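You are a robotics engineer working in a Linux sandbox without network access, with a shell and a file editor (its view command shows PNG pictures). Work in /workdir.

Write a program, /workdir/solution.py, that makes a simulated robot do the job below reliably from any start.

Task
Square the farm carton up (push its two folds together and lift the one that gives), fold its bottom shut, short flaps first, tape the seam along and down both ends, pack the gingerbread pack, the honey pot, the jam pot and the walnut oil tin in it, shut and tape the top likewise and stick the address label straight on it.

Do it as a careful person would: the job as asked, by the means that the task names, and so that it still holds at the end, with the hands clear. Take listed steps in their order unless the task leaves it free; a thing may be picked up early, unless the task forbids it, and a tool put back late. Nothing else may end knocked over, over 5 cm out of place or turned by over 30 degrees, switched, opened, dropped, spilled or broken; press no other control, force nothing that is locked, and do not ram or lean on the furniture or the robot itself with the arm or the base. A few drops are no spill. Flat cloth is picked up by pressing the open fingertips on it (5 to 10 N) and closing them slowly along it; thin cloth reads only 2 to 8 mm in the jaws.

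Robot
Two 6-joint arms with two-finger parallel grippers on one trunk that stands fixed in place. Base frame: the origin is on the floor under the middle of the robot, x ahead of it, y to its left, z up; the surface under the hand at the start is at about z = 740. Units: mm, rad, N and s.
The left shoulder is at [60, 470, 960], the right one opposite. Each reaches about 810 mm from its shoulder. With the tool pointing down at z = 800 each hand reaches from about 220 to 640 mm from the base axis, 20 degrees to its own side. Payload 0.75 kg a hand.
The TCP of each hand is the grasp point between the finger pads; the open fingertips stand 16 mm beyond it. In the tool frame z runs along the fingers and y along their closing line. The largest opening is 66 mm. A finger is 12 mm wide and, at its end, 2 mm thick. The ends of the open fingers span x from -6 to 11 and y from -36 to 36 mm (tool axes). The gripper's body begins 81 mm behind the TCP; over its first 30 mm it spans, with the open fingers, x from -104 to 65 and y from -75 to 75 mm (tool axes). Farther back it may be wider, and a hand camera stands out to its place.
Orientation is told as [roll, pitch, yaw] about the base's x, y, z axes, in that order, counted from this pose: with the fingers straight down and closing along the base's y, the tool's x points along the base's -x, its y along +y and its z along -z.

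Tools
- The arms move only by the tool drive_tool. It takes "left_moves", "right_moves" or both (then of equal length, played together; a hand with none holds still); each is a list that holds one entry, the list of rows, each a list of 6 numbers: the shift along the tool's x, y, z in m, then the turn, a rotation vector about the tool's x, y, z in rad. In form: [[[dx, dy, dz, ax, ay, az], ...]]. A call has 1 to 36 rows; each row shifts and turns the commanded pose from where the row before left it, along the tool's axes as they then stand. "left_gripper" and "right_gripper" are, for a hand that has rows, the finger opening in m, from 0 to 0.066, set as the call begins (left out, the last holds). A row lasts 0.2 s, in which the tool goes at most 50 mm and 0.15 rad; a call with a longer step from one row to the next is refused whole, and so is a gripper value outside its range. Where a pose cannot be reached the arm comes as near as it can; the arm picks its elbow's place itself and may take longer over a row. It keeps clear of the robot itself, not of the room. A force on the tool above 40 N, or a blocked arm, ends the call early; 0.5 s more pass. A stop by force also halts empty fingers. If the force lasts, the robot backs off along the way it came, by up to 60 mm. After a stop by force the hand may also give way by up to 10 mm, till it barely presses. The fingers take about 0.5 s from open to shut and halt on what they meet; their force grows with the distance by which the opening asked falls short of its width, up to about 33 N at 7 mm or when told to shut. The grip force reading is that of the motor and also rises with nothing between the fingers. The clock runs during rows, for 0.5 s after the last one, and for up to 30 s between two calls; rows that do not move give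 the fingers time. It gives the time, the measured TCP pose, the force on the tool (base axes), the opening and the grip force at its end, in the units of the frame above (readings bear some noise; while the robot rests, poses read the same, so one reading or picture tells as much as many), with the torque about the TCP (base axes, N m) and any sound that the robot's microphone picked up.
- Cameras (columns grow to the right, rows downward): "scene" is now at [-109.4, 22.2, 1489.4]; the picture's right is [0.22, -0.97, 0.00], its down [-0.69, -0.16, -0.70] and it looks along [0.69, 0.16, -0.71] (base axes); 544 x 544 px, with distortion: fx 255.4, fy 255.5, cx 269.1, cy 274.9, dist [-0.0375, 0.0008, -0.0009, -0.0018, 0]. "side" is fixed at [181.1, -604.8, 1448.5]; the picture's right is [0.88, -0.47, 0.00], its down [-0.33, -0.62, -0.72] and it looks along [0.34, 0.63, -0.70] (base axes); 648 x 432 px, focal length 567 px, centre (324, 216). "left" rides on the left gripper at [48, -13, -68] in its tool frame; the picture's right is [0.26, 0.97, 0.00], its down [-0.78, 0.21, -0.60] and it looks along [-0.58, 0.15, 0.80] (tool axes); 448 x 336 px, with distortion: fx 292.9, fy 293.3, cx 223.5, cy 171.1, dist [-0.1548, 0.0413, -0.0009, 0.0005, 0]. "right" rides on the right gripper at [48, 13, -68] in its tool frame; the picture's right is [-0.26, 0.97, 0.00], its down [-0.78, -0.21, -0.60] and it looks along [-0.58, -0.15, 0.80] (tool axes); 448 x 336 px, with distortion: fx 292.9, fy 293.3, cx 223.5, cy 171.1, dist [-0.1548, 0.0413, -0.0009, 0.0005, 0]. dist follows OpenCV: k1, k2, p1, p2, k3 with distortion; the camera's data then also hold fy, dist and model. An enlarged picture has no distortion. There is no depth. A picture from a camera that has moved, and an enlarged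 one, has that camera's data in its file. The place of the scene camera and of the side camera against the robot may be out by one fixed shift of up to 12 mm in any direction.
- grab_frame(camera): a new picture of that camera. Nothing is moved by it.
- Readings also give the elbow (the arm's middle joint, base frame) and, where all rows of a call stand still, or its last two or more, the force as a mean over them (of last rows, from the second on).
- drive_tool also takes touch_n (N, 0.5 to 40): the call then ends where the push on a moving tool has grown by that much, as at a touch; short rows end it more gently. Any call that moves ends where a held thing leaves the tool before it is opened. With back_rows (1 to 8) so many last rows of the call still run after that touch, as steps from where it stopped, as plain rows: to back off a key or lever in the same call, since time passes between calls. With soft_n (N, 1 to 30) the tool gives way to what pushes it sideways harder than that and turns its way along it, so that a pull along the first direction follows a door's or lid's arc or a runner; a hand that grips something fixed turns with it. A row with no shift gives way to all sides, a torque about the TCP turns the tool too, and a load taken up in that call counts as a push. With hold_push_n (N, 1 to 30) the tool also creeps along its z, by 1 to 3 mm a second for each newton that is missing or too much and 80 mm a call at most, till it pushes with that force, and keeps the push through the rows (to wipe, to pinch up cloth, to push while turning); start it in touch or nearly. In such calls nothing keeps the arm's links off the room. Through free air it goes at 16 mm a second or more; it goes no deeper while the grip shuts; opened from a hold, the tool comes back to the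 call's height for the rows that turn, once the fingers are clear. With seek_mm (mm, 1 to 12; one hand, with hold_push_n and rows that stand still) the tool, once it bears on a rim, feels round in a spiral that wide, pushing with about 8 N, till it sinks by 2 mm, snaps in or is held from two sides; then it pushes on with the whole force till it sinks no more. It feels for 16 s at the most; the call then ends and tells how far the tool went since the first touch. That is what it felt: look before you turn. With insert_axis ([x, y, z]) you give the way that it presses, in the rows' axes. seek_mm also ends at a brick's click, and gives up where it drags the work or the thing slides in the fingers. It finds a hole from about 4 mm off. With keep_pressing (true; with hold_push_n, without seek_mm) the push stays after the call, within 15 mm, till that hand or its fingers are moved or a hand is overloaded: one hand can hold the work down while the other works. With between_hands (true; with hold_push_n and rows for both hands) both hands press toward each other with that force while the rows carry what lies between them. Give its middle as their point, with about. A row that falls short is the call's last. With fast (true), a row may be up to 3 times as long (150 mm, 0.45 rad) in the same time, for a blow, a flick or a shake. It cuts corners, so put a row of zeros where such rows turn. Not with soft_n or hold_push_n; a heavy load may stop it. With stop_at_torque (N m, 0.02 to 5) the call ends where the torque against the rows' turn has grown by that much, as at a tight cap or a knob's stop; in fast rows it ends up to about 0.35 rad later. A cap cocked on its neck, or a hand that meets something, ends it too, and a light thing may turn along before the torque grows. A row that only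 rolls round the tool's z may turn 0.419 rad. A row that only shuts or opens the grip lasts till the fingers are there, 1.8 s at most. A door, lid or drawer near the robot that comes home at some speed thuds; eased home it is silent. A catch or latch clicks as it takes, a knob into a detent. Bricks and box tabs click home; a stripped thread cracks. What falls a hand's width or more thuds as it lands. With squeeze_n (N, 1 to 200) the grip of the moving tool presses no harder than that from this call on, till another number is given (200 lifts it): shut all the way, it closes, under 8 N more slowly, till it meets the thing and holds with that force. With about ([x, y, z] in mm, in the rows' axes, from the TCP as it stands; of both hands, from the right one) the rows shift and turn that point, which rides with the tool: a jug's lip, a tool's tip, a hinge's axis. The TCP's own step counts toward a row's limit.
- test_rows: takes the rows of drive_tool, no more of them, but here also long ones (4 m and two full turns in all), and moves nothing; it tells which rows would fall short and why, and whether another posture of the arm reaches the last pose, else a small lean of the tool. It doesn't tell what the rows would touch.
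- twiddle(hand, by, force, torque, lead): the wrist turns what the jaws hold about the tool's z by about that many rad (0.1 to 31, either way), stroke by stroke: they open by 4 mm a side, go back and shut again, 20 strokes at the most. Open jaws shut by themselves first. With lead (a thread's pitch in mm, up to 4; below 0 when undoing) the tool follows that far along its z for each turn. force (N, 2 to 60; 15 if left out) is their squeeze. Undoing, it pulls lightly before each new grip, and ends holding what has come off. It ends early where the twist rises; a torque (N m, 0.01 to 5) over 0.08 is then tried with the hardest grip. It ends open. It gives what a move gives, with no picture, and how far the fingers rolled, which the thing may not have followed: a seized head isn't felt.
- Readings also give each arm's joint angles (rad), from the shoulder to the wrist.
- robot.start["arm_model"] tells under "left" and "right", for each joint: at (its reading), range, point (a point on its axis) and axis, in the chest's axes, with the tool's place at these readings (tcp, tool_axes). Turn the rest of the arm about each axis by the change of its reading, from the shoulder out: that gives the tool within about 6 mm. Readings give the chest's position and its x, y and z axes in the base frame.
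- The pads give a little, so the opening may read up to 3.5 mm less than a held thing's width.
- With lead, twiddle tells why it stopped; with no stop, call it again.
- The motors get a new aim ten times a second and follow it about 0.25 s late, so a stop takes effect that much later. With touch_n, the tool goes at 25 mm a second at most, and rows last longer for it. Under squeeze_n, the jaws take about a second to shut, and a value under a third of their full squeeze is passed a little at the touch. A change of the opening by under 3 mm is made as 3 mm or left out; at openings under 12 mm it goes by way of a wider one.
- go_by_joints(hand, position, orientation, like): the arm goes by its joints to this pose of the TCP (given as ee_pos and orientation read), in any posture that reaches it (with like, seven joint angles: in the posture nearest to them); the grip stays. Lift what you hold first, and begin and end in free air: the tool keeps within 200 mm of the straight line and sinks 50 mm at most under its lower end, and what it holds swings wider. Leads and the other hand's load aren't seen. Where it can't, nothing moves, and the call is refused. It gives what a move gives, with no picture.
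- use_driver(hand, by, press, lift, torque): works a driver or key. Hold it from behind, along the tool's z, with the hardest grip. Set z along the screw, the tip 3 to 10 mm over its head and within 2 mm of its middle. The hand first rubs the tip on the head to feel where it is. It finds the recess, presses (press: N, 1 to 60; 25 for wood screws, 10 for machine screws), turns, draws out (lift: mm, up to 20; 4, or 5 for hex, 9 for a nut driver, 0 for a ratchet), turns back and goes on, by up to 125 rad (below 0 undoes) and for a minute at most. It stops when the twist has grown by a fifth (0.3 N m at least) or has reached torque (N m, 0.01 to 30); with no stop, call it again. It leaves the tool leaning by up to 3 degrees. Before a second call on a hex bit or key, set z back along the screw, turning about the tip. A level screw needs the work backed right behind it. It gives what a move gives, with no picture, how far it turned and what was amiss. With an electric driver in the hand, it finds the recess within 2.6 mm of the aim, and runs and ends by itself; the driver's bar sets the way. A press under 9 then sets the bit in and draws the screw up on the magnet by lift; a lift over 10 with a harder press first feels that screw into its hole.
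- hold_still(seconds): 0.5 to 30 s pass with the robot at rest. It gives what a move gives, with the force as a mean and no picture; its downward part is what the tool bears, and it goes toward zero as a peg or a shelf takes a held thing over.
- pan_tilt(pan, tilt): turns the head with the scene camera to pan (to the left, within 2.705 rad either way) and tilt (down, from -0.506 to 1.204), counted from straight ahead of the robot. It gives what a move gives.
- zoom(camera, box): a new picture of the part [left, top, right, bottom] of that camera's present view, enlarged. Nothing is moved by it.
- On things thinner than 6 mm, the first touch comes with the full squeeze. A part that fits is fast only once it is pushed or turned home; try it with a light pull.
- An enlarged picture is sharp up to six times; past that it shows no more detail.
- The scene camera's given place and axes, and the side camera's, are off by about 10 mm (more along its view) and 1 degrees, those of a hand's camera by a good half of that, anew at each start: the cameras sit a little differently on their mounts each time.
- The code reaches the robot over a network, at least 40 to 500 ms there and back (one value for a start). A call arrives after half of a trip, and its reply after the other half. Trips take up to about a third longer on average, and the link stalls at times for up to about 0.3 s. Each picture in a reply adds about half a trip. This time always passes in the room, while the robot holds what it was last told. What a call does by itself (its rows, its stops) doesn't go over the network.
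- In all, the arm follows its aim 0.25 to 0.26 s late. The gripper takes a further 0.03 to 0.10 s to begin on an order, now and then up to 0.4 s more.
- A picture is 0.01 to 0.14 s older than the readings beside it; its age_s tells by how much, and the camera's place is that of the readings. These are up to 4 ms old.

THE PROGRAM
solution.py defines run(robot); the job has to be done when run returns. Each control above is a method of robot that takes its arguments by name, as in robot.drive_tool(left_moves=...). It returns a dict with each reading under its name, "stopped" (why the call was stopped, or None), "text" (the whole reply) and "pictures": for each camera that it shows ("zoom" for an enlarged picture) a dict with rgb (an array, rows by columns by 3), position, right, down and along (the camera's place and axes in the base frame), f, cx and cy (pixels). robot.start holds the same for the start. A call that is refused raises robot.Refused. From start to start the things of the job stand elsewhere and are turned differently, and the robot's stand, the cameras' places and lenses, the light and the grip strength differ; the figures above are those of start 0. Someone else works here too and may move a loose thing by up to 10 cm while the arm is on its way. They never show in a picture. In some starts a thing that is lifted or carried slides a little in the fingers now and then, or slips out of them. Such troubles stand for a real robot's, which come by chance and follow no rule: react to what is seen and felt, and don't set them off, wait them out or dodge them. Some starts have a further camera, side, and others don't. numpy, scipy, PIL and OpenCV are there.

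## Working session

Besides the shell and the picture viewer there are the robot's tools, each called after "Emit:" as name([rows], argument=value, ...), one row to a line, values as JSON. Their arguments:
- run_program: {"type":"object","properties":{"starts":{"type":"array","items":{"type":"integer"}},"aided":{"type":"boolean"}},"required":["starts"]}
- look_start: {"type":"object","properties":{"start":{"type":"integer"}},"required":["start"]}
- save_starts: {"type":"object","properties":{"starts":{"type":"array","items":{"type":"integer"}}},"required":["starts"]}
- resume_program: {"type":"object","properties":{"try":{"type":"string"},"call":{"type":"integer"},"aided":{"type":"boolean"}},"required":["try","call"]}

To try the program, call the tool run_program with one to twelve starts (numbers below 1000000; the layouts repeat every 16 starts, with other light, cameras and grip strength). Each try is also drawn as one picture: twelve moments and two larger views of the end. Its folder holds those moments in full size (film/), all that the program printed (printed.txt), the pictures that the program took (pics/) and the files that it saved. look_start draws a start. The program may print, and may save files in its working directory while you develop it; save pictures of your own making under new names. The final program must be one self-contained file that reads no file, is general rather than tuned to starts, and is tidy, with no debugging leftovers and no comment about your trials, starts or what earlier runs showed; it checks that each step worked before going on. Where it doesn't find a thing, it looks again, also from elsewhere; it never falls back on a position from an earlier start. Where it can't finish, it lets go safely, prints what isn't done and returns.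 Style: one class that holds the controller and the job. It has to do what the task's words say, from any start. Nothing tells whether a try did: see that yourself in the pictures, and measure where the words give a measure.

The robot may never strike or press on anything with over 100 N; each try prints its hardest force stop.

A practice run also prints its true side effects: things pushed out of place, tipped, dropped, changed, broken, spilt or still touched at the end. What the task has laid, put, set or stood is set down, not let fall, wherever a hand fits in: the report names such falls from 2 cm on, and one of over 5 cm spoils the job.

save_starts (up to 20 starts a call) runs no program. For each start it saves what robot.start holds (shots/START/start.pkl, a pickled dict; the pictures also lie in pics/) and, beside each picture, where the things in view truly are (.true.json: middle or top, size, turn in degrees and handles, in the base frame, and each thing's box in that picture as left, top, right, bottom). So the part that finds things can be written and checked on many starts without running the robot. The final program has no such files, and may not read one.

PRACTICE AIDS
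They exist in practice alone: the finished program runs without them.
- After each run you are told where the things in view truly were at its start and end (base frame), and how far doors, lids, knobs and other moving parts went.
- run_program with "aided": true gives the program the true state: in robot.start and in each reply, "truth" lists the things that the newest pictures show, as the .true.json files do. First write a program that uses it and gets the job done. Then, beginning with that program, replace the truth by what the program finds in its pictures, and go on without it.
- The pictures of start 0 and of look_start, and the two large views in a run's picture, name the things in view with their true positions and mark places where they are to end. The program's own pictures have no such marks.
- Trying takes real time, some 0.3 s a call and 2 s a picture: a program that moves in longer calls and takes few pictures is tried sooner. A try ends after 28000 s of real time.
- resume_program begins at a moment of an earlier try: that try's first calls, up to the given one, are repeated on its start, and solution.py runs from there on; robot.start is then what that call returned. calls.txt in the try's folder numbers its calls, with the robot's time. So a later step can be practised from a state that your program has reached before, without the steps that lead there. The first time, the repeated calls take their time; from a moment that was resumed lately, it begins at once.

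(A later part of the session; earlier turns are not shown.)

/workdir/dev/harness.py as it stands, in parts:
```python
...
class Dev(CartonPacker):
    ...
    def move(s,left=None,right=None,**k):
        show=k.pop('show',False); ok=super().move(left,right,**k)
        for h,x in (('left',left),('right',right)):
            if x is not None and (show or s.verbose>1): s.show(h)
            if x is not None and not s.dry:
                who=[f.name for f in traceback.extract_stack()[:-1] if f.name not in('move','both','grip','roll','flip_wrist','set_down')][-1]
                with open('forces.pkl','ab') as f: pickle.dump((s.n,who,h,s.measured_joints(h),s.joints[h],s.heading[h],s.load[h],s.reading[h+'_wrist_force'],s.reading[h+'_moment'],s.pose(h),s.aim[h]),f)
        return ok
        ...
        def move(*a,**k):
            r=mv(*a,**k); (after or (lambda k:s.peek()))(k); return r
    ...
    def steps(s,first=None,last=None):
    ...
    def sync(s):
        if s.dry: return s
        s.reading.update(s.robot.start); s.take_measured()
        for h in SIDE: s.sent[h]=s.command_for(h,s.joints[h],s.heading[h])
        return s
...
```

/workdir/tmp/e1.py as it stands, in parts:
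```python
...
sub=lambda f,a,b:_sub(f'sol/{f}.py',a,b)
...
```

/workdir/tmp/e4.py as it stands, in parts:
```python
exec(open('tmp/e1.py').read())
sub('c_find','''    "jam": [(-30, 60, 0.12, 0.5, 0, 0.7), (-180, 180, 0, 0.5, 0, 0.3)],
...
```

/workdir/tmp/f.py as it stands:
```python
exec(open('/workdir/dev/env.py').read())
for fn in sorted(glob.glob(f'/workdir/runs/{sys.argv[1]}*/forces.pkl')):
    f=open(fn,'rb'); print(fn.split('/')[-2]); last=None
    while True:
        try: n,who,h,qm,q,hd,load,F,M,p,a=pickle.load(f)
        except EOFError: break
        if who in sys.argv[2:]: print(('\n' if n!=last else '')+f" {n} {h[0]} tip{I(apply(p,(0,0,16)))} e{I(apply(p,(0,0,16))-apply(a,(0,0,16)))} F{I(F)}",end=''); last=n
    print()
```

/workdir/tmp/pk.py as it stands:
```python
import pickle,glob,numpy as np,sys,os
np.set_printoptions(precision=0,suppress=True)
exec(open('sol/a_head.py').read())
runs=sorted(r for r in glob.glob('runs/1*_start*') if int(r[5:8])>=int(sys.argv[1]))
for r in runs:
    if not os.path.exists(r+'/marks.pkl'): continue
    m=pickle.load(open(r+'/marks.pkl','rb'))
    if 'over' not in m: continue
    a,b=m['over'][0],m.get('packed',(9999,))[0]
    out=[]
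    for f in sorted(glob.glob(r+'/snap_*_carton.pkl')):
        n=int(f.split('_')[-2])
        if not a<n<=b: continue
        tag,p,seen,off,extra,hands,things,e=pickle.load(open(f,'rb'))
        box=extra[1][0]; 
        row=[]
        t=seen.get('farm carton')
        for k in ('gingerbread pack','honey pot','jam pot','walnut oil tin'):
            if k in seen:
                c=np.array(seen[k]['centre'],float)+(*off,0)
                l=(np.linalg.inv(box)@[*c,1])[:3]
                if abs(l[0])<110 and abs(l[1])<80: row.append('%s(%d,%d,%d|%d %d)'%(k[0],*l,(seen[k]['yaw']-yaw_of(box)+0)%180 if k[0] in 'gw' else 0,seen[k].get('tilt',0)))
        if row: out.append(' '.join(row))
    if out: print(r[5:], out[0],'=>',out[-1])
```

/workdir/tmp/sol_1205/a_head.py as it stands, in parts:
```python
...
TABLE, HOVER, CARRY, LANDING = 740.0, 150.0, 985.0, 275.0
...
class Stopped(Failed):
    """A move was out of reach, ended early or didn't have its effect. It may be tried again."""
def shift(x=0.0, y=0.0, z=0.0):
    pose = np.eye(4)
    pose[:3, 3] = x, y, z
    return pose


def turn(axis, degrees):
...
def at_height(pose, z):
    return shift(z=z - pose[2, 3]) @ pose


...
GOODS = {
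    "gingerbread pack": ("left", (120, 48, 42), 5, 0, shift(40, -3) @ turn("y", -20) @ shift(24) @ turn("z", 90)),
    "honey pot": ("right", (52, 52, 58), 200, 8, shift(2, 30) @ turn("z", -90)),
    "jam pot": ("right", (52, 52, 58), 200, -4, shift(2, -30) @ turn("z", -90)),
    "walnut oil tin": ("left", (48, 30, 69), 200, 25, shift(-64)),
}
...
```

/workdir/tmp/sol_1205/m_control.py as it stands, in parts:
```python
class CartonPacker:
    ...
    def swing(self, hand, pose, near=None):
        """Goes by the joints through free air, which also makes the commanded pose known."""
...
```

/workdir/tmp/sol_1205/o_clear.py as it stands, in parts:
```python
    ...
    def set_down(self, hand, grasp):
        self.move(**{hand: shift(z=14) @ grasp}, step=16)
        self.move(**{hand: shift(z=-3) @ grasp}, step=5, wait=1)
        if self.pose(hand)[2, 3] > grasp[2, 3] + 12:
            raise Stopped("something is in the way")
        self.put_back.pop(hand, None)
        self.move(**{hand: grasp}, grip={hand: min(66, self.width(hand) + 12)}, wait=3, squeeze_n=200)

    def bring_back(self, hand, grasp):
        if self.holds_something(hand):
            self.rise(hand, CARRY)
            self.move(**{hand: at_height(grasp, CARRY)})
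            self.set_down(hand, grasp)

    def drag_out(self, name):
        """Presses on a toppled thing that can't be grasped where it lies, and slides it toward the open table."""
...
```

```bash
cd /workdir; grep -n "^Carton" sol/*.py; sed -i 's/box=extra\[1\]\[0\]; /box=[x for x in extra[1] if getattr(x,"shape",None)==(4,4)][0]/' tmp/pk.py; python3 tmp/pk.py 150
```

```text
sol/c_fold.py:18:Carton = namedtuple("Carton", "posture pose corner flaps match")
157_start100 g(53,-3,28|89 0) => g(64,-2,28|89 0) h(1,30,32|0 0) j(1,-33,32|0 0) w(-62,1,42|179 0)
157_start101 g(53,-4,28|90 0) => g(60,-4,28|89 0) h(0,27,32|0 0) j(0,-32,32|0 0) w(-64,0,42|178 0)
157_start102 g(53,-3,28|90 0) => g(63,-2,28|89 0) h(0,31,32|0 0) j(0,-31,32|0 0) w(-63,0,42|178 0)
157_start103 g(52,0,28|89 0) => g(61,0,28|88 0) h(0,30,32|0 0) j(0,-31,32|0 0) w(-63,0,42|179 0)
157_start96 g(53,-3,28|90 0) => g(62,-3,28|88 0) h(0,28,32|0 0) j(1,-31,32|0 0) w(-63,-1,42|179 0)
157_start97 g(53,0,28|88 0) => g(60,0,28|87 0) h(-1,27,32|0 0) j(0,-32,32|0 0) w(-63,0,42|179 0)
157_start98 g(54,1,28|90 0) => g(62,2,28|89 0) h(1,29,32|0 0) j(1,-32,32|0 0) w(-62,1,42|1 0)
157_start99 g(52,-3,29|90 1) => g(62,-3,29|90 0) h(0,31,33|0 0) j(1,-31,33|0 1) w(-63,0,42|0 1)
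158_start104 g(52,-3,28|90 0) => g(56,-5,28|88 0) h(-4,28,32|0 0) j(-2,-32,32|0 0) w(-66,-1,42|179 0)
158_start105 g(53,0,28|90 0) => g(63,-1,28|88 0) h(0,26,32|0 0) j(2,-31,32|0 0) w(-63,0,42|179 0)
158_start106 g(55,-1,28|89 0) => g(63,0,28|89 0) h(0,27,32|0 0) j(2,-32,32|0 0) w(-64,0,42|179 0)
158_start107 g(51,-4,28|90 0) => g(58,-4,28|88 0) h(-1,28,32|0 0) j(0,-30,32|0 0) w(-65,0,42|179 0)
158_start108 g(54,0,28|89 0) => g(63,0,28|89 0) h(0,26,32|0 0) j(1,-31,32|0 0) w(-65,0,42|179 0)
158_start109 g(57,1,28|89 0) => g(63,1,28|87 0) h(1,27,32|0 0) j(2,-31,32|0 0) w(-60,0,42|0 0)
158_start110 g(56,-3,28|90 0) => g(65,-2,28|88 0) h(4,31,32|0 0) j(3,-31,32|0 0) w(-60,1,42|0 0)
163_start109 g(56,1,28|89 0) => g(56,1,28|89 0)
164_start112 g(54,-2,28|89 0) => g(63,-2,28|89 0) h(1,25,32|0 0) j(1,-29,32|0 0) w(-62,0,42|178 0)
164_start113 g(53,-2,28|89 0) => g(58,-1,28|87 0) h(-2,28,32|0 0) j(-1,-31,32|0 0) w(-63,0,42|0 0)
164_start114 g(53,-1,28|89 0) => g(64,0,28|90 0) h(0,29,32|0 0) j(2,-31,32|0 0) w(-61,0,42|0 0)
164_start115 g(53,-2,28|90 0) => g(64,0,28|89 0) h(-1,29,32|0 0) j(2,-33,32|0 0) w(-63,0,42|0 0)
164_start116 g(54,-2,28|89 0) => g(63,-1,28|89 0) h(0,28,32|0 0) j(2,-31,32|0 0) w(-61,0,42|179 0)
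164_start117 g(53,-3,28|90 0) => g(60,-4,28|87 0) h(-1,28,32|0 0) j(0,-32,32|0 0)
164_start118 g(55,-3,28|90 0) => g(60,-4,28|88 0) h(-1,28,32|0 0) j(-1,-30,32|0 0) w(-65,0,42|0 0)
165_start111 g(54,-1,28|89 0) => g(63,0,28|88 0) h(0,27,32|0 0) j(1,-32,32|0 0) w(-59,0,42|0 0)
166_start117 g(52,-3,28|91 0) => g(61,-3,28|90 0) h(0,29,32|0 0) j(0,-31,32|0 0)
167_start117 g(61,-3,28|90 0) h(0,29,32|0 0) j(0,-31,32|0 0) => g(61,-3,28|90 0) h(0,29,32|0 0) j(0,-31,32|0 0) w(-63,-1,42|0 0)
168_start117 g(60,-4,28|87 0) h(-1,28,32|0 0) j(0,-31,32|0 0) => g(60,-4,28|88 0) h(-1,29,32|0 0) j(0,-32,32|0 0)
169_start112 g(54,-1,28|89 0) => g(64,-1,28|89 0) h(2,25,32|0 0) j(3,-30,32|0 0) w(-62,0,42|179 0)
171_start122 g(50,1,28|89 0) => g(59,2,28|87 0) h(-2,26,32|0 0) j(-1,-29,32|0 0) w(-64,-4,42|179 0)
171_start129 g(52,-1,28|89 0) => g(58,-1,28|88 0) h(0,28,32|0 0) j(0,-33,32|0 0) w(-65,0,42|179 0)
171_start131 g(51,0,28|90 0) => g(53,4,25|89 0) h(2,28,32|0 0) j(2,-32,32|0 0) w(-63,1,42|1 0)
171_start132 g(56,-2,28|90 0) => g(65,-1,28|90 0) h(2,26,33|0 0) j(4,-33,32|0 0) w(-60,0,42|178 0)
171_start133 g(51,-4,28|90 0) => g(57,-4,28|88 0) h(-2,27,32|0 0) j(0,-32,32|0 0) w(-64,-1,42|0 0)
171_start134 g(54,0,28|90 0) => g(65,0,28|90 0) h(0,28,32|0 0) j(1,-31,32|0 0) w(-61,0,42|1 0)
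171_start138 g(53,-1,28|89 0) => g(63,0,28|90 0) h(0,26,32|0 0) j(1,-32,32|0 0) w(-63,-1,42|179 0)
171_start143 g(53,-1,28|89 0) => g(59,-1,28|88 0) h(0,28,32|0 0) j(0,-32,32|0 0) w(-60,0,42|0 0)
```

```bash
cd /workdir; sed "s/out\[0\],'=>',out\[-1\]/' => '.join(o.split(')')[0]+')' for o in out)/" tmp/pk.py > tmp/pk2.py; python3 tmp/pk2.py 171; python3 tmp/f.py 171_start134 pack set_down | cut -c1-170 | head -40; grep -n "def hand_points" -B2 -A14 sol/*.py; grep -n "SPLAYED\|BOX_SPOT =\|TIP =\|DOWN =" sol/*.py | head
```

```text
171_start122 g(50,1,28|89 0) => g(57,1,28|86 0) => g(59,2,28|87 0) => g(59,2,28|87 0)
171_start129 g(52,-1,28|89 0) => g(57,-1,28|87 0) => g(58,-1,28|88 0) => g(58,-1,28|88 0)
171_start131 g(51,0,28|90 0) => g(52,2,26|89 0) => g(52,1,26|89 0) => g(52,4,25|89 0) => g(53,4,25|89 0) => g(53,4,25|89 0)
171_start132 g(56,-2,28|90 0) => g(61,-2,28|88 0) => g(65,-1,28|90 0) => g(65,-1,28|90 0)
171_start133 g(51,-4,28|90 0) => g(56,-5,28|87 0) => g(57,-5,28|88 0) => g(57,-4,28|88 0)
171_start134 g(54,0,28|90 0) => g(59,0,28|87 0) => g(65,0,28|90 0) => g(65,0,28|90 0)
171_start138 g(53,-1,28|89 0) => g(58,-1,28|87 0) => g(63,0,28|90 0) => g(63,0,28|90 0)
171_start143 g(53,-1,28|89 0) => g(59,-1,28|88 0) => g(58,-1,28|88 0) => g(59,-1,28|88 0)
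171_start134

 329 l tip(410,9,969) e(-2,2,-2) F(-6,11,-4)
 330 l tip(410,-3,881) e(-2,1,-3) F(-8,16,-3)
 331 l tip(409,-3,791) e(-2,0,-2) F(1,-3,2)
 332 l tip(410,-3,777) e(-2,0,1) F(-2,4,5)
 333 l tip(409,-2,777) e(-2,1,-2) F(1,-2,-3)
 334 l tip(412,222,970) e(0,0,0) F(8,-6,2)
 346 r tip(364,24,968) e(-2,-1,-3) F(-8,-11,-4)
 347 r tip(364,35,892) e(-2,-1,-1) F(-9,-16,-4)
 348 r tip(363,38,798) e(-3,2,-4) F(2,3,2)
 349 r tip(363,38,786) e(-3,1,1) F(0,2,5)
 350 r tip(362,36,785) e(-4,0,-3) F(4,6,-2)
 351 r tip(367,-188,971) e(1,2,1) F(6,6,0)
 363 r tip(353,-38,967) e(-1,0,-2) F(-7,-10,-6)
 364 r tip(352,-27,890) e(-2,-1,-3) F(-8,-14,-4)
 365 r tip(353,-28,801) e(-1,-2,-1) F(2,3,2)
 366 r tip(353,-27,783) e(-2,0,-3) F(1,2,1)
 367 r tip(352,-29,783) e(-3,-2,-5) F(1,0,-3)
 368 r tip(353,-252,971) e(-1,1,2) F(8,5,2)
 380 l tip(288,31,970) e(-3,-1,0) F(-10,13,-6)
 381 l tip(291,20,904) e(0,0,0) F(-12,18,-3)
 382 l tip(292,19,813) e(1,-1,-1) F(3,-3,2)
 383 l tip(292,19,798) e(2,-1,1) F(6,-8,11)
 384 l tip(291,22,796) e(0,2,-4) F(9,-12,-2)
 385 l tip(291,248,970) e(1,2,0) F(8,-5,0)
sol/d_room.py-20-
sol/d_room.py-21-
sol/d_room.py:22:def hand_points(opening=0.0):
sol/d_room.py-23-    """Points all over a hand, in the tool frame: the fingers, their rail, and the cameras on either side."""
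sol/d_room.py-24-    fingers = [(x * (6 + 0.3 * back), side * (opening / 2 + 1 + y * 0.4 * back), 16 - back)
sol/d_room.py-25-               for back in range(0, 80, 15) for x in (-1, 0, 1) for y in (0, 1) for side in (1, -1)]
sol/d_room.py-26-    return np.concatenate([fingers, lattice(-20, 20, -77, 77, -103, -73), lattice(38, 66, -25, 25, -92, -62),
sol/d_room.py-27-                           lattice(-115, -60, -22, 22, -142, -95)])
sol/d_room.py-28-
sol/d_room.py-29-
sol/d_room.py-30-def gap(points, things):
sol/d_room.py-31-    """How far the nearest of the points is from the things (name: pose); below 0 if it is inside."""
sol/d_room.py-32-    nearest = np.inf
sol/d_room.py-33-    for name, pose in things.items():
sol/d_room.py-34-        blocks = np.array(BULK[name], float)
sol/d_room.py-35-        local = apply(inv(pose), points).reshape(-1, 1, 3)
sol/d_room.py-36-        beyond = np.maximum(blocks[:, ::2] - local, local - blocks[:, 1::2])
sol/a_head.py:114:DOWN = np.diag([-1.0, 1.0, -1.0, 1.0])      # fingers down, closing along y, TCP at the origin
sol/a_head.py:115:TIP = DOWN @ shift(z=-16)                   # the same with the fingertips at the origin
sol/a_head.py:122:TURN_SPOT, BOX_SPOT = place(410, -30), place(348, 6, TABLE, -10)
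sol/c_fold.py:15:OPEN, SPLAYED, SHUT = (0, 0, 0, 0), (-50, -50, 0, 0), (90, 90, 90, 90)
sol/c_fold.py:17:          *((left, -50, 60, 60) for left in (0, -20, -50)), SPLAYED]
sol/s_pack.py:73:                self.change_carton(self.splay_long_flaps, flaps=SPLAYED)
sol/s_pack.py:90:            self.see_carton(flaps=SPLAYED)
sol/y_job.py:15:        self.change_carton(self.splay_long_flaps, flaps=SPLAYED)
```

```bash
cd /workdir; sed -n 1,260p sol/m_control.py
```

```text
class CartonPacker:
    """The controller of both arms and the job."""

    def __init__(self, robot):
        self.robot = robot
        self.reading = dict(robot.start)
        self.heard, self.mishaps = [], []
        self.errors = np.zeros(len(ERROR_SPREAD))
        self.grey = np.ones(3, np.float32)
        self.things = {"platform": place(0, 0)}
        self.load = {hand: NO_LOAD for hand in SIDE}
        self.put_back = {}
        self.carton = self.gun_home = self.gun_grip = self.scene = self.backdrop = None
        self.aim, self.sent, self.joints, self.heading = {}, {}, {}, {}
        self.take_measured()

    # ---------------------------------------------------------------- moving

    def call(self, control, **arguments):
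        try:
            reply = getattr(self.robot, control)(**arguments)
        except self.robot.Refused as refusal:
            self.take_measured()
            raise Stopped(f"{control} was refused: {refusal}") from refusal
        self.reading.update(reply)
        self.heard += [line for line in reply["text"].splitlines() if line.startswith("heard")]
        return reply

    def has_heard(self, sound, since=0):
        return any(sound in line for line in self.heard[since:])

    def pose(self, hand):
        return true_tool(self.errors, hand, self.measured_joints(hand))

    def measured_joints(self, hand):
        return np.delete(self.reading[hand + "_joint angles"], 2)

    def width(self, hand):
        return self.reading[hand + "_width"]

    def force(self, hand):
        return np.linalg.norm(self.reading[hand + "_wrist_force"])

    def solve(self, hand, pose, near=None, margin=0.04):
        """The joint readings at which the tool truly has this pose, or None."""
        offsets, foot = arm_errors(self.errors, hand)
        joints = solve_arm(hand, inv(foot) @ pose, offsets + (self.joints[hand] if near is None else near), margin)
        return None if joints is None else joints - offsets

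    def command_for(self, hand, joints, heading):
        """The pose to command so that the soft joints, moving in `heading`, come to `joints`."""
        own, carried = weight_torques(hand, joints, self.load[hand])
        friction = JOINT_FRICTION + FRICTION_BY_TORQUE * np.abs(own + carried)
        sag = SAG_BY_OWN_WEIGHT * own + SAG_BY_LOAD * carried
        return arm_frames(hand, np.clip(joints + heading * friction - sag, JOINT_LOW, JOINT_HIGH))[1]

    def swing(self, hand, pose, near=None):
        """Goes by the joints through free air, which also makes the commanded pose known."""
        joints = self.solve(hand, pose, near)
        if joints is None:
            raise Stopped(f"the {hand} hand can't reach a pose")
        heading = np.clip((joints - self.joints[hand]) / 0.05, -1, 1)
        sent = self.command_for(hand, joints, heading)
        reply = self.call("go_by_joints", hand=hand, position=sent[:3, 3].tolist(),
                          orientation=Rotation.from_matrix((sent @ DOWN)[:3, :3]).as_euler("xyz").tolist(),
                          like=np.insert(joints, 2, 0).tolist())
        self.aim[hand], self.sent[hand], self.joints[hand], self.heading[hand] = pose, sent, joints, heading
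        if reply["stopped"]:
            self.take_measured()
            raise Stopped(f"the {hand} hand met something on its way")

    def flip_wrist(self, hand, point, pose, near):
        """Goes through the straight wrist to its other posture, keeping `point` (tool frame) on its way."""
        first, last = self.joints[hand], self.solve(hand, pose, near)
        if last is None:
            raise Stopped(f"the {hand} hand can't reach a pose")
        start, end = apply(self.aim[hand], point), apply(pose, point)
        path = []
        for share in np.linspace(0, 1, 21)[1:]:
            joints, goal = first + share * (last - first), start + share * (end - start)
            joints[:3] = least_squares(
                lambda arm: apply(true_tool(self.errors, hand, np.r_[arm, joints[3:]]), point) - goal, joints[:3]).x
            path.append(true_tool(self.errors, hand, joints))
        return self.move(**{hand: path}, step=45)

    def take_measured(self):
        for hand in SIDE:
            self.joints[hand], self.heading[hand] = self.measured_joints(hand), np.zeros(6)
            self.aim[hand], self.sent[hand] = self.pose(hand), arm_frames(hand, self.joints[hand])[1]

    def sample(self, paths, step):
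        """Cuts the hands' paths, which are played together, into the poses of single rows."""
        count = max(len(path) for path in paths.values())
        poses = {hand: [self.aim[hand]] for hand in paths}
        for i in range(count):
            legs = {hand: (poses[hand][-1], path[min(i, len(path) - 1)]) for hand, path in paths.items()}
            rows = max(max(np.linalg.norm(b[:3, 3] - a[:3, 3]) / step,
                           np.linalg.norm(rotation_vector(inv(a) @ b)) / np.clip(step / 120, 0, max(0.1, step / 350)))
                       for a, b in legs.values())
            rows = max(1, int(np.ceil(rows - 0.01)))
            for hand, (a, b) in legs.items():
                poses[hand] += [blend(a, b, (k + 1) / rows) for k in range(rows)]
        return {hand: samples[1:] for hand, samples in poses.items()}

    def plan_rows(self, hand, poses):
        """For each pose the state that the hand is in once it is there."""
        joints, heading, states = self.joints[hand], self.heading[hand], []
        for pose in poses:
            after = self.solve(hand, pose, joints)
            if after is None or np.abs(after - joints).max() > 1.2:
                raise Stopped(f"the {hand} hand can't reach {pose[:3, 3].round()}")
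            heading = np.clip(heading + (after - joints) / 0.004, -1, 1)
            joints = after
            states.append((pose, self.command_for(hand, joints, heading), joints, heading))
        return states

    def move(self, left=None, right=None, step=30.0, grip=None, wait=0, may_stop=False, **options):
        """Moves through a pose or a list of poses, `step` mm a row. False if it was stopped."""
        paths = {hand: path if isinstance(path, list) else [path]
                 for hand, path in (("left", left), ("right", right)) if path is not None}
        states = {hand: self.plan_rows(hand, poses + poses[-1:] * wait)
                  for hand, poses in self.sample(paths, step).items()}
        rows = {hand: [] for hand in paths}
        for now in zip(*states.values()):
            legs = [(self.sent[hand], state[1]) for hand, state in zip(paths, now)]
            parts = 1 + int(max(max(np.linalg.norm(b[:3, 3] - a[:3, 3]) / 49,
                                    np.linalg.norm(rotation_vector(inv(a) @ b)) / 0.147) for a, b in legs))
            for hand, state, (a, b) in zip(paths, now, legs):
                for k in range(parts):
                    change = inv(blend(a, b, k / parts)) @ blend(a, b, (k + 1) / parts)
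                    rows[hand].append([*(change[:3, 3] / 1000).tolist(), *rotation_vector(change).tolist()])
                self.aim[hand], self.sent[hand], self.joints[hand], self.heading[hand] = state
        options.update({hand + "_gripper": opening / 1000 for hand, opening in (grip or {}).items()})
        for first in range(0, len(next(iter(rows.values()))), 36):
            reply = self.call("drive_tool", **options,
                              **{hand + "_moves": [rows[hand][first:first + 36]] for hand in paths})
            if reply["stopped"] or any("out of reach" in key for key in reply):
                self.take_measured()
                if may_stop:
                    return False
                raise Stopped(reply["stopped"] or "a pose was out of reach")
        return True

    def both(self, poses_of, **options):
        """Moves both hands; `poses_of` gives a hand's path from its side, +1 or -1."""
        return self.move(poses_of(1), poses_of(-1), **options)

    def grip(self, left=None, right=None, wait=3, **options):
        openings = {hand: opening for hand, opening in (("left", left), ("right", right)) if opening is not None}
        return self.move(**{hand: self.aim[hand] for hand in openings}, grip=openings, wait=wait, **options)

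    def holds_something(self, hand):
        self.grip(**{hand: 0})
        return self.width(hand) > 10

    def has_lost(self, hand):
        """Whether what the hand was carrying has left its fingers."""
        with suppress(Stopped):
            return hand in self.put_back and not self.holds_something(hand)
        return False

    def touch_down(self, push, **poses):
        """Lowers the hands in small steps from just over these poses, till each bears with `push` N."""
        def borne(hand):
            return self.reading[hand + "_wrist_force"][2]

        self.move(**{hand: shift(z=9) @ pose for hand, pose in poses.items()}, step=5, wait=2)
        free = {hand: min(borne(hand), 10) for hand in poses}
        for _ in range(12):
            lower = {hand: shift(z=-1.5) @ self.aim[hand] for hand in poses if borne(hand) - free[hand] < push}
            if lower:
                self.move(**lower, wait=1)

    def park(self, *hands):
        for hand in hands:
            self.swing(hand, place(330, SIDE[hand] * 470, 1130) @ DOWN, USUAL_POSTURE)

    def rise(self, hand, height):
        """Goes straight up, as far as the arm can, to this height."""
        for z in np.arange(height, self.aim[hand][2, 3], -25):
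            with suppress(Failed):
                return self.move(**{hand: at_height(self.aim[hand], z)}, step=16)

    def back_off(self):
        """Puts back what the hands hold, lets go of the carton, and takes the hands up and away."""
        self.take_measured()
        for hand in list(self.put_back) * 3:
            if hand in self.put_back:
                with suppress(Failed):
                    self.put_back[hand]()
        self.put_back.clear()
        for hand in SIDE:
            self.load[hand] = NO_LOAD
            with suppress(Failed):
                self.grip(**{hand: min(66, self.width(hand) + 12)}, squeeze_n=200)
        for hand in SIDE:
            self.rise(hand, self.aim[hand][2, 3] + 60)
        for hand in SIDE:
            self.rise(hand, 1070)
        self.park(*sorted(SIDE, key=lambda hand: -self.aim[hand][2, 3]))
```

```bash
cd /workdir; python3 - <<'E'
exec(open('tmp/e1.py').read())
sub('a_head','shift(40, -3) @ turn("y", -20)','shift(43, -3) @ turn("y", -20)')
sub('a_head','8, shift(2, 30) @','8, shift(-4, 30) @')
sub('a_head','-4, shift(2, -30) @','-4, shift(-4, -30) @')
sub('a_head','25, shift(-64))','25, shift(-65))')
sub('o_clear','''            self.move(**{hand: at_height(grasp, CARRY)})
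            self.set_down(hand, grasp)
''','''            self.move(**{hand: at_height(grasp, CARRY)})
            self.swing(hand, shift(z=HOVER) @ grasp)
            self.set_down(hand, grasp)
''')
E
cat tmp/exp_batch.py; cat dev/b; sed -n 140,200p dev/harness.py; cat sol/y_job.py
```

```text
@safely
def run(robot):
    d=Dev(robot); d.verbose=0; d.steps()
#!/bin/bash
# build solution.py = sol parts + harness + experiment from stdin (or -r: the last one), then dry-run
if [ "$2" != "-r" ]; then cat > /workdir/tmp/exp.py; fi
cat /workdir/sol/[a-y]_*.py /workdir/dev/harness.py /workdir/tmp/exp.py > /workdir/solution.py; python3 /workdir/dev/dry2.py $1
        try: return fn(*a,**k)
        finally: del s.move; s.verbose=v
    def goods(s,box=None):
        s.pic(); box=np.eye(4) if box is None else box
        print('    ',*[f"{k[:3]}{I(apply(inv(box),s.centre(k)))}y{t['yaw']:.0f}t{t['tilt']}" for k,t in s.seen.items() if k in GOODS])
    def far(s,top):
        p=top@shift(135,-50,25)@turn('z',180)@turn('y',-25)@turn('x',-25)@DOWN; q=(0.5,0.8,1,0.7,1.4,-2.4)
        s.swing('right',shift(-40,-60,110)@p,q); s.move(right=p); s.pic('right'); s.move(right=shift(-40,-60,110)@p); s.park('right')
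    def steps(s,first=None,last=None):
        S=dict(cal=s.begin,squared=s.square_up,folded=s.fold_bottom,taped=lambda:s.seal(s.shut_long_flaps),over=s.turn_over,packed=s.pack_all,taped2=lambda:s.seal(s.shut_top),label=lambda:(s.stick_label(),s.tidy_gun()))
        K=list(S)
        for k in K[K.index(first)+1 if first else 0:K.index(last)+1 if last else None]:
            try: S[k]()
            except Exception as e:
                if s.dry: raise
                print('FAILED',type(e).__name__,k,*getattr(s,'sounds',()),str(e)[:100],[f.name for f in traceback.extract_tb(e.__traceback__)][1:]); [s.show(h) for h in SIDE]; s.peek(); s.look((350,-20,850),260)
                if 'side' in s.robot.start.get('pictures',{}): s.pic('side')
                return
            if k!='cal': s.mark(k)
        s.peek(); s.look((350,-20,850),230)
    def sync(s):
        if s.dry: return s
        s.reading.update(s.robot.start); s.take_measured()
        for h in SIDE: s.sent[h]=s.command_for(h,s.joints[h],s.heading[h])
        return s
def safely(f):
    def run(robot):
        try: f(robot)
        except Exception as e:
            if robot.__class__.__name__=='Fake': raise
            print('EXC',repr(e)[:150],[(t.name,t.lineno) for t in traceback.extract_tb(e.__traceback__)][1:6])
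    return run
def number(robot): return robot.number if robot.__class__.__name__=='Fake' else int(__import__('os').getcwd().split('start')[-1])
def at_snap(robot,run,mark,n):
    import glob
    d=Dev(robot,run,mark); d.verbose=0; d.n=n
    for f in sorted(glob.glob(f'/workdir/runs/{run}/snap_*.pkl')):
        if int(f.split('snap_')[1][:3])>n: break
        tag,p,seen,off,extra,hands,things,e=pickle.load(open(f,'rb')); d.things=things
        if tag=='carton': d.carton=Carton(*extra[1]); d.load['right']=NO_LOAD
        if tag=='gun': d.gun_grip=extra[1]; d.load['right']=GUN_LOAD
    if not d.dry: d.reading.update(robot.start)
    f=open(f'/workdir/runs/{run}/forces.pkl','rb')
    while True:
        try: k,who,h,qm,q,hd,load,F,M,p,a=pickle.load(f)
        except EOFError: break
        if k<=n: d.joints[h]=q; d.aim[h]=a; d.heading[h]=hd; d.sent[h]=d.command_for(h,q,hd)
    return d
def gun_probe(d,top):
    def r(*p,**k):
        d.heard.clear(); d.roll(top,*p,**dict(dict(step=6,wait=1),**k)); h=[x[7:] for x in d.heard]
        if d.dry: return h
        g=d.gun_grip; F,M=d.reading['right_wrist_force'],d.reading['right_moment']; pic=d.look(apply(d.pose('right')@inv(g),(-110,30,0)),170); g2,m=fit_gun(pic,d.evidence(pic,'red','tape'),d.pose('right'),g); d.snap('probe',(g,g2,top)); t=d.seen.get('red tape gun'); T=inv(top)@d.pose('right')
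        print(p[-1],'est',I((T@inv(g))[:3,3]),'seen',I((T@inv(g2))[:3,3]),'rot',I(np.degrees(rotation_vector(g@inv(g2)))),'grip',I(g2[:3,3]),'F',I(F),'M',M[1],'w',d.width('right'),'%.2f'%m,t and I(apply(inv(d.pose('right')@inv(g)),d.centre('red tape gun'))),h); return h
    return r
def topple(d,name,yaw,flat=True):
    """Lays a standing thing on its side where it is; gives the pose, or None."""
    hand,size=GOODS[name][:2]; up=d.things[name]; h=(size[1] if flat else size[0])/2-1
    pose=place(*up[:2,3],TABLE+h,yaw)@turn('y',90)@turn('z',90*flat)@shift(z=-size[2]/2)
    for hold in d.righting_holds(name,pose):
        for t in range(0,360,30 if size[0]==size[1] else 180):

    # ---------------------------------------------------------------- the job

    def look_round(self):
        self.aim_head()
        self.calibrate()
        self.survey()

    def turn_over(self):
        self.tidy_gun()
        self.change_carton(self.tip_over, posture="on its end", pose=TURN_SPOT, flaps=OPEN)
        self.change_carton(self.turn_upright, posture="upright", pose=BOX_SPOT, flaps=OPEN)

    def pack_all(self):
        self.change_carton(self.splay_long_flaps, flaps=SPLAYED)
        for name in GOODS:
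            self.pack(name)
        del self.things["open carton"]

    def stick_label(self):
        askew = self.take_label()
        for action in (lambda: self.lay_label(askew), lambda: self.press_label(self.see_label())):
            try:
                action()
            except Stopped:
                self.back_off()
        if abs(yaw_of(inv(self.carton.pose) @ self.see_label())) > 8:
            raise Failed("the label lies askew")

    def do_job(self):
        steps = [("finding the things", self.look_round),
                 ("squaring the carton up", self.square_up),
                 ("folding the bottom", self.fold_bottom),
                 ("taping the bottom", lambda: self.seal(self.shut_long_flaps)),
                 ("turning the carton over", self.turn_over),
                 ("packing", self.pack_all),
                 ("shutting and taping the top", lambda: self.seal(self.shut_top)),
                 ("sticking the label on", self.stick_label),
                 ("putting the tape gun in its place", self.tidy_gun)]
        for done, (_, step) in enumerate(steps):
            try:
                step()
            except (Failed, ValueError, cv2.error) as failure:
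                with suppress(Failed):
                    self.back_off()
                print(f"Stopped, because {failure}. Not done: {', '.join(name for name, _ in steps[done:])}.")
                return
        print("; ".join(["The carton is packed, taped and labelled", *self.mishaps]) + ".")
```

```bash
cd /workdir; dev/b 131 <<'E'
@safely
def run(robot):
    d=Dev(robot,'171_start131','over').sync(); d.verbose=0
    sd=d.set_down; count=[0]
    def set_down(hand,grasp):
        count[0]+=1
        if count[0]==3 and not d.dry: raise Stopped('test')
        sd(hand,grasp)
    d.set_down=set_down
    d.steps('over','packed')
E
```

```text
Traceback (most recent call last):
  File "/workdir/dev/dry2.py", line 4, in <module>
    st=pickle.load(open('/workdir/shots/%s/start.pkl'%(sys.argv[1] if len(sys.argv)>1 else 12),'rb'))
                   ~~~~^^^^^^^^^^^^^^^^^^^^^^^^^^^^^^^^^^^^^^^^^^^^^^^^^^^^^^^^^^^^^^^^^^^^^^^^^^^^^
FileNotFoundError: [Errno 2] No such file or directory: '/workdir/shots/131/start.pkl'
```

```bash
cd /workdir; dev/b 3 -r
```

```text
dry ok
resume 171_start131 390
```

Emit:
resume_program(try="171_start131", call=390, aided=true)

```text
start 131: the program ran to its end; ended at 846 s after 107 calls; force stops 0; side effects: none; picture: runs/172_start131/film.png
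truly, at the start (base frame, mm): gingerbread pack middle [309.0, 289.0, 761.0], turned -1.0 degrees; farm carton inside top [437.0, -22.0, 823.0], turned -173.0 degrees; honey pot middle [239.0, -318.0, 769.0], turned 131.0 degrees; jam pot middle [433.0, -260.0, 769.0], turned -171.0 degrees; walnut oil tin middle [292.0, 142.0, 774.0], turned -47.0 degrees; address label middle [483.0, 212.0, 815.0], turned -63.0 degrees; label feeder middle [512.0, 227.0, 777.0], turned -63.0 degrees; farm carton left bottom flap middle [462.0, 24.0, 748.0], turned to 0.0 degrees (shut 90.0, open 0.0); farm carton front bottom flap middle [431.0, 24.0, 742.0], turned to 0.0 degrees (shut 90.0, open 0.0); farm carton back bottom flap middle [273.0, 4.0, 751.0], turned to 0.0 degrees (shut 90.0, open 0.0); farm carton back wall middle [285.0, -92.0, 751.0], turned to 178.0 degrees (shut 90.0, open 0.0); farm carton back top flap middle [297.0, -187.0, 751.0], turned to 0.0 degrees (shut 90.0, open 0.0); farm carton left wall middle [473.0, -68.0, 748.0], turned to 2.0 degrees (shut 90.0, open 0.0); farm carton front top flap middle [456.0, -167.0, 742.0], turned to 0.0 degrees (shut 90.0, open 0.0); farm carton left top flap middle [485.0, -160.0, 748.0], turned to 0.0 degrees (shut 90.0, open 0.0)
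truly, at the end (base frame, mm): farm carton middle [344.0, -78.0, 797.0], turned 169.0 degrees; gingerbread pack middle [411.0, -7.0, 768.0], turned -100.0 degrees; farm carton inside top [359.0, 3.0, 748.0], turned 169.0 degrees; honey pot middle [355.0, 31.0, 772.0], turned 136.0 degrees; jam pot middle [347.0, -29.0, 772.0], turned -166.0 degrees; walnut oil tin middle [293.0, 16.0, 782.0], turned -9.0 degrees; address label middle [483.0, 212.0, 815.0], turned -63.0 degrees; red tape gun middle [353.0, -505.0, 769.0], turned -7.0 degrees; farm carton back top flap middle [374.0, 115.0, 879.0], turned to -49.6 degrees (shut 90.0, open 0.0); farm carton front top flap middle [338.0, -108.0, 879.0], turned to -49.7 degrees (shut 90.0, open 0.0)
truly, parts that move: farm carton left bottom flap turns from 90 (shut) to 0 (open) degrees: 0 at the start, 0 to 115.2 on the way, 89.7 at the end; farm carton front bottom flap turns from 90 (shut) to 0 (open) degrees: 0 at the start, -9.1 to 90.3 on the way, 90 at the end; farm carton back bottom flap turns from 90 (shut) to 0 (open) degrees: 0 at the start, -8.7 to 90.3 on the way, 90 at the end; farm carton back wall turns from 90 (shut) to 0 (open) degrees: 178 at the start, 46.4 to 178 on the way, 92.4 at the end; farm carton back top flap turns from 90 (shut) to 0 (open) degrees: 0 at the start, -98.5 to 15.8 on the way, -49.6 at the end; farm carton left wall turns from 90 (shut) to 0 (open) degrees: 2 at the start, 2 to 133.6 on the way, 87.6 at the end; farm carton front top flap turns from 90 (shut) to 0 (open) degrees: 0 at the start, -98.6 to 9.6 on the way, -49.7 at the end; farm carton left top flap turns from 90 (shut) to 0 (open) degrees: 0 at the start, 0 to 0 on the way, 0 at the end
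  back_off 443 test
== packed 495      bt=-50 ft=-50 ('(344,-78,797)', 169.0, 90)
```

```bash
cd /workdir; python3 tmp/pk2.py 172; python3 tmp/pk.py 172; python3 tmp/f.py 172_start131 pack set_down bring_back | cut -c1-170 | head -50
```

```text
172_start131 g(56,0,28|90 0) => g(56,0,28|90 0) => g(56,0,28|90 0) => g(56,0,28|90 0) => g(56,0,28|90 0)
172_start131 g(56,0,28|90 0) => g(56,0,28|90 0) h(-5,26,32|0 0) j(-2,-33,32|0 0) w(-64,1,42|1 0)
172_start131

 407 l tip(409,5,967) e(-2,1,-4) F(-7,13,-4)
 408 l tip(410,-6,881) e(0,1,-2) F(-9,15,-3)
 409 l tip(409,-7,790) e(-2,0,-3) F(2,-4,1)
 410 l tip(410,-8,773) e(-1,-1,-3) F(2,-4,4)
 411 l tip(409,-5,772) e(-2,2,-6) F(4,-6,-5)
 412 l tip(411,219,970) e(0,-1,-1) F(8,-7,2)
 424 r tip(354,22,967) e(-1,-2,-3) F(-10,-15,-6)
 425 r tip(354,34,891) e(-1,-1,-2) F(-10,-18,-5)
 426 r tip(353,35,801) e(-2,1,-1) F(2,2,1)
 427 r tip(353,35,783) e(-2,0,-1) F(1,1,5)
 428 r tip(352,33,783) e(-4,-2,-5) F(-2,-4,-2)
 429 r tip(355,-192,969) e(0,0,-1) F(8,6,-1)
 441 r tip(344,-40,967) e(0,-1,-2) F(-9,-12,-6)
 442 r tip(343,-27,891) e(-1,0,-2) F(-9,-15,-4)
 446 r tip(420,-363,973) e(-1,0,3) F(12,4,0)
 448 r tip(422,-364,794) e(0,-1,-1) F(2,2,2)
 449 r tip(422,-364,779) e(0,-1,2) F(-3,-1,10)
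 450 r tip(420,-364,778) e(-2,-1,-2) F(7,2,-6)
 470 r tip(343,-40,966) e(-1,-1,-3) F(-9,-12,-6)
 471 r tip(344,-28,892) e(0,0,-2) F(-9,-16,-5)
 472 r tip(344,-28,801) e(0,0,-1) F(1,1,2)
 473 r tip(343,-28,783) e(-1,0,-2) F(2,3,2)
 474 r tip(341,-30,782) e(-3,-2,-6) F(8,13,-3)
 475 r tip(345,-254,967) e(1,0,-2) F(8,5,1)
 487 l tip(284,29,970) e(-1,1,-1) F(-10,13,-5)
 488 l tip(285,17,905) e(0,0,0) F(-12,17,-4)
 489 l tip(285,17,811) e(0,1,-2) F(-2,4,2)
 490 l tip(285,16,798) e(0,0,1) F(9,-10,9)
 491 l tip(284,18,798) e(-1,2,-2) F(-3,4,-2)
 492 l tip(287,243,971) e(2,0,0) F(8,-7,0)
```

```bash
cd /workdir; dev/final; cp solution.py tmp/final_173.py; awk 'length>120' solution.py | wc -l; python3 -c "import ast;ast.parse(open('solution.py').read())"; tail -8 solution.py; grep -n "open(\|pickle\|truth" solution.py
```

```text
2101 solution.py
0
                    self.back_off()
                print(f"Stopped, because {failure}. Not done: {', '.join(name for name, _ in steps[done:])}.")
                return
        print("; ".join(["The carton is packed, taped and labelled", *self.mishaps]) + ".")


def run(robot):
    CartonPacker(robot).do_job()
1324:    def pry_open(self, front, height):
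1450:                if not self.pry_open(flat @ shift(along, 81), height):
```

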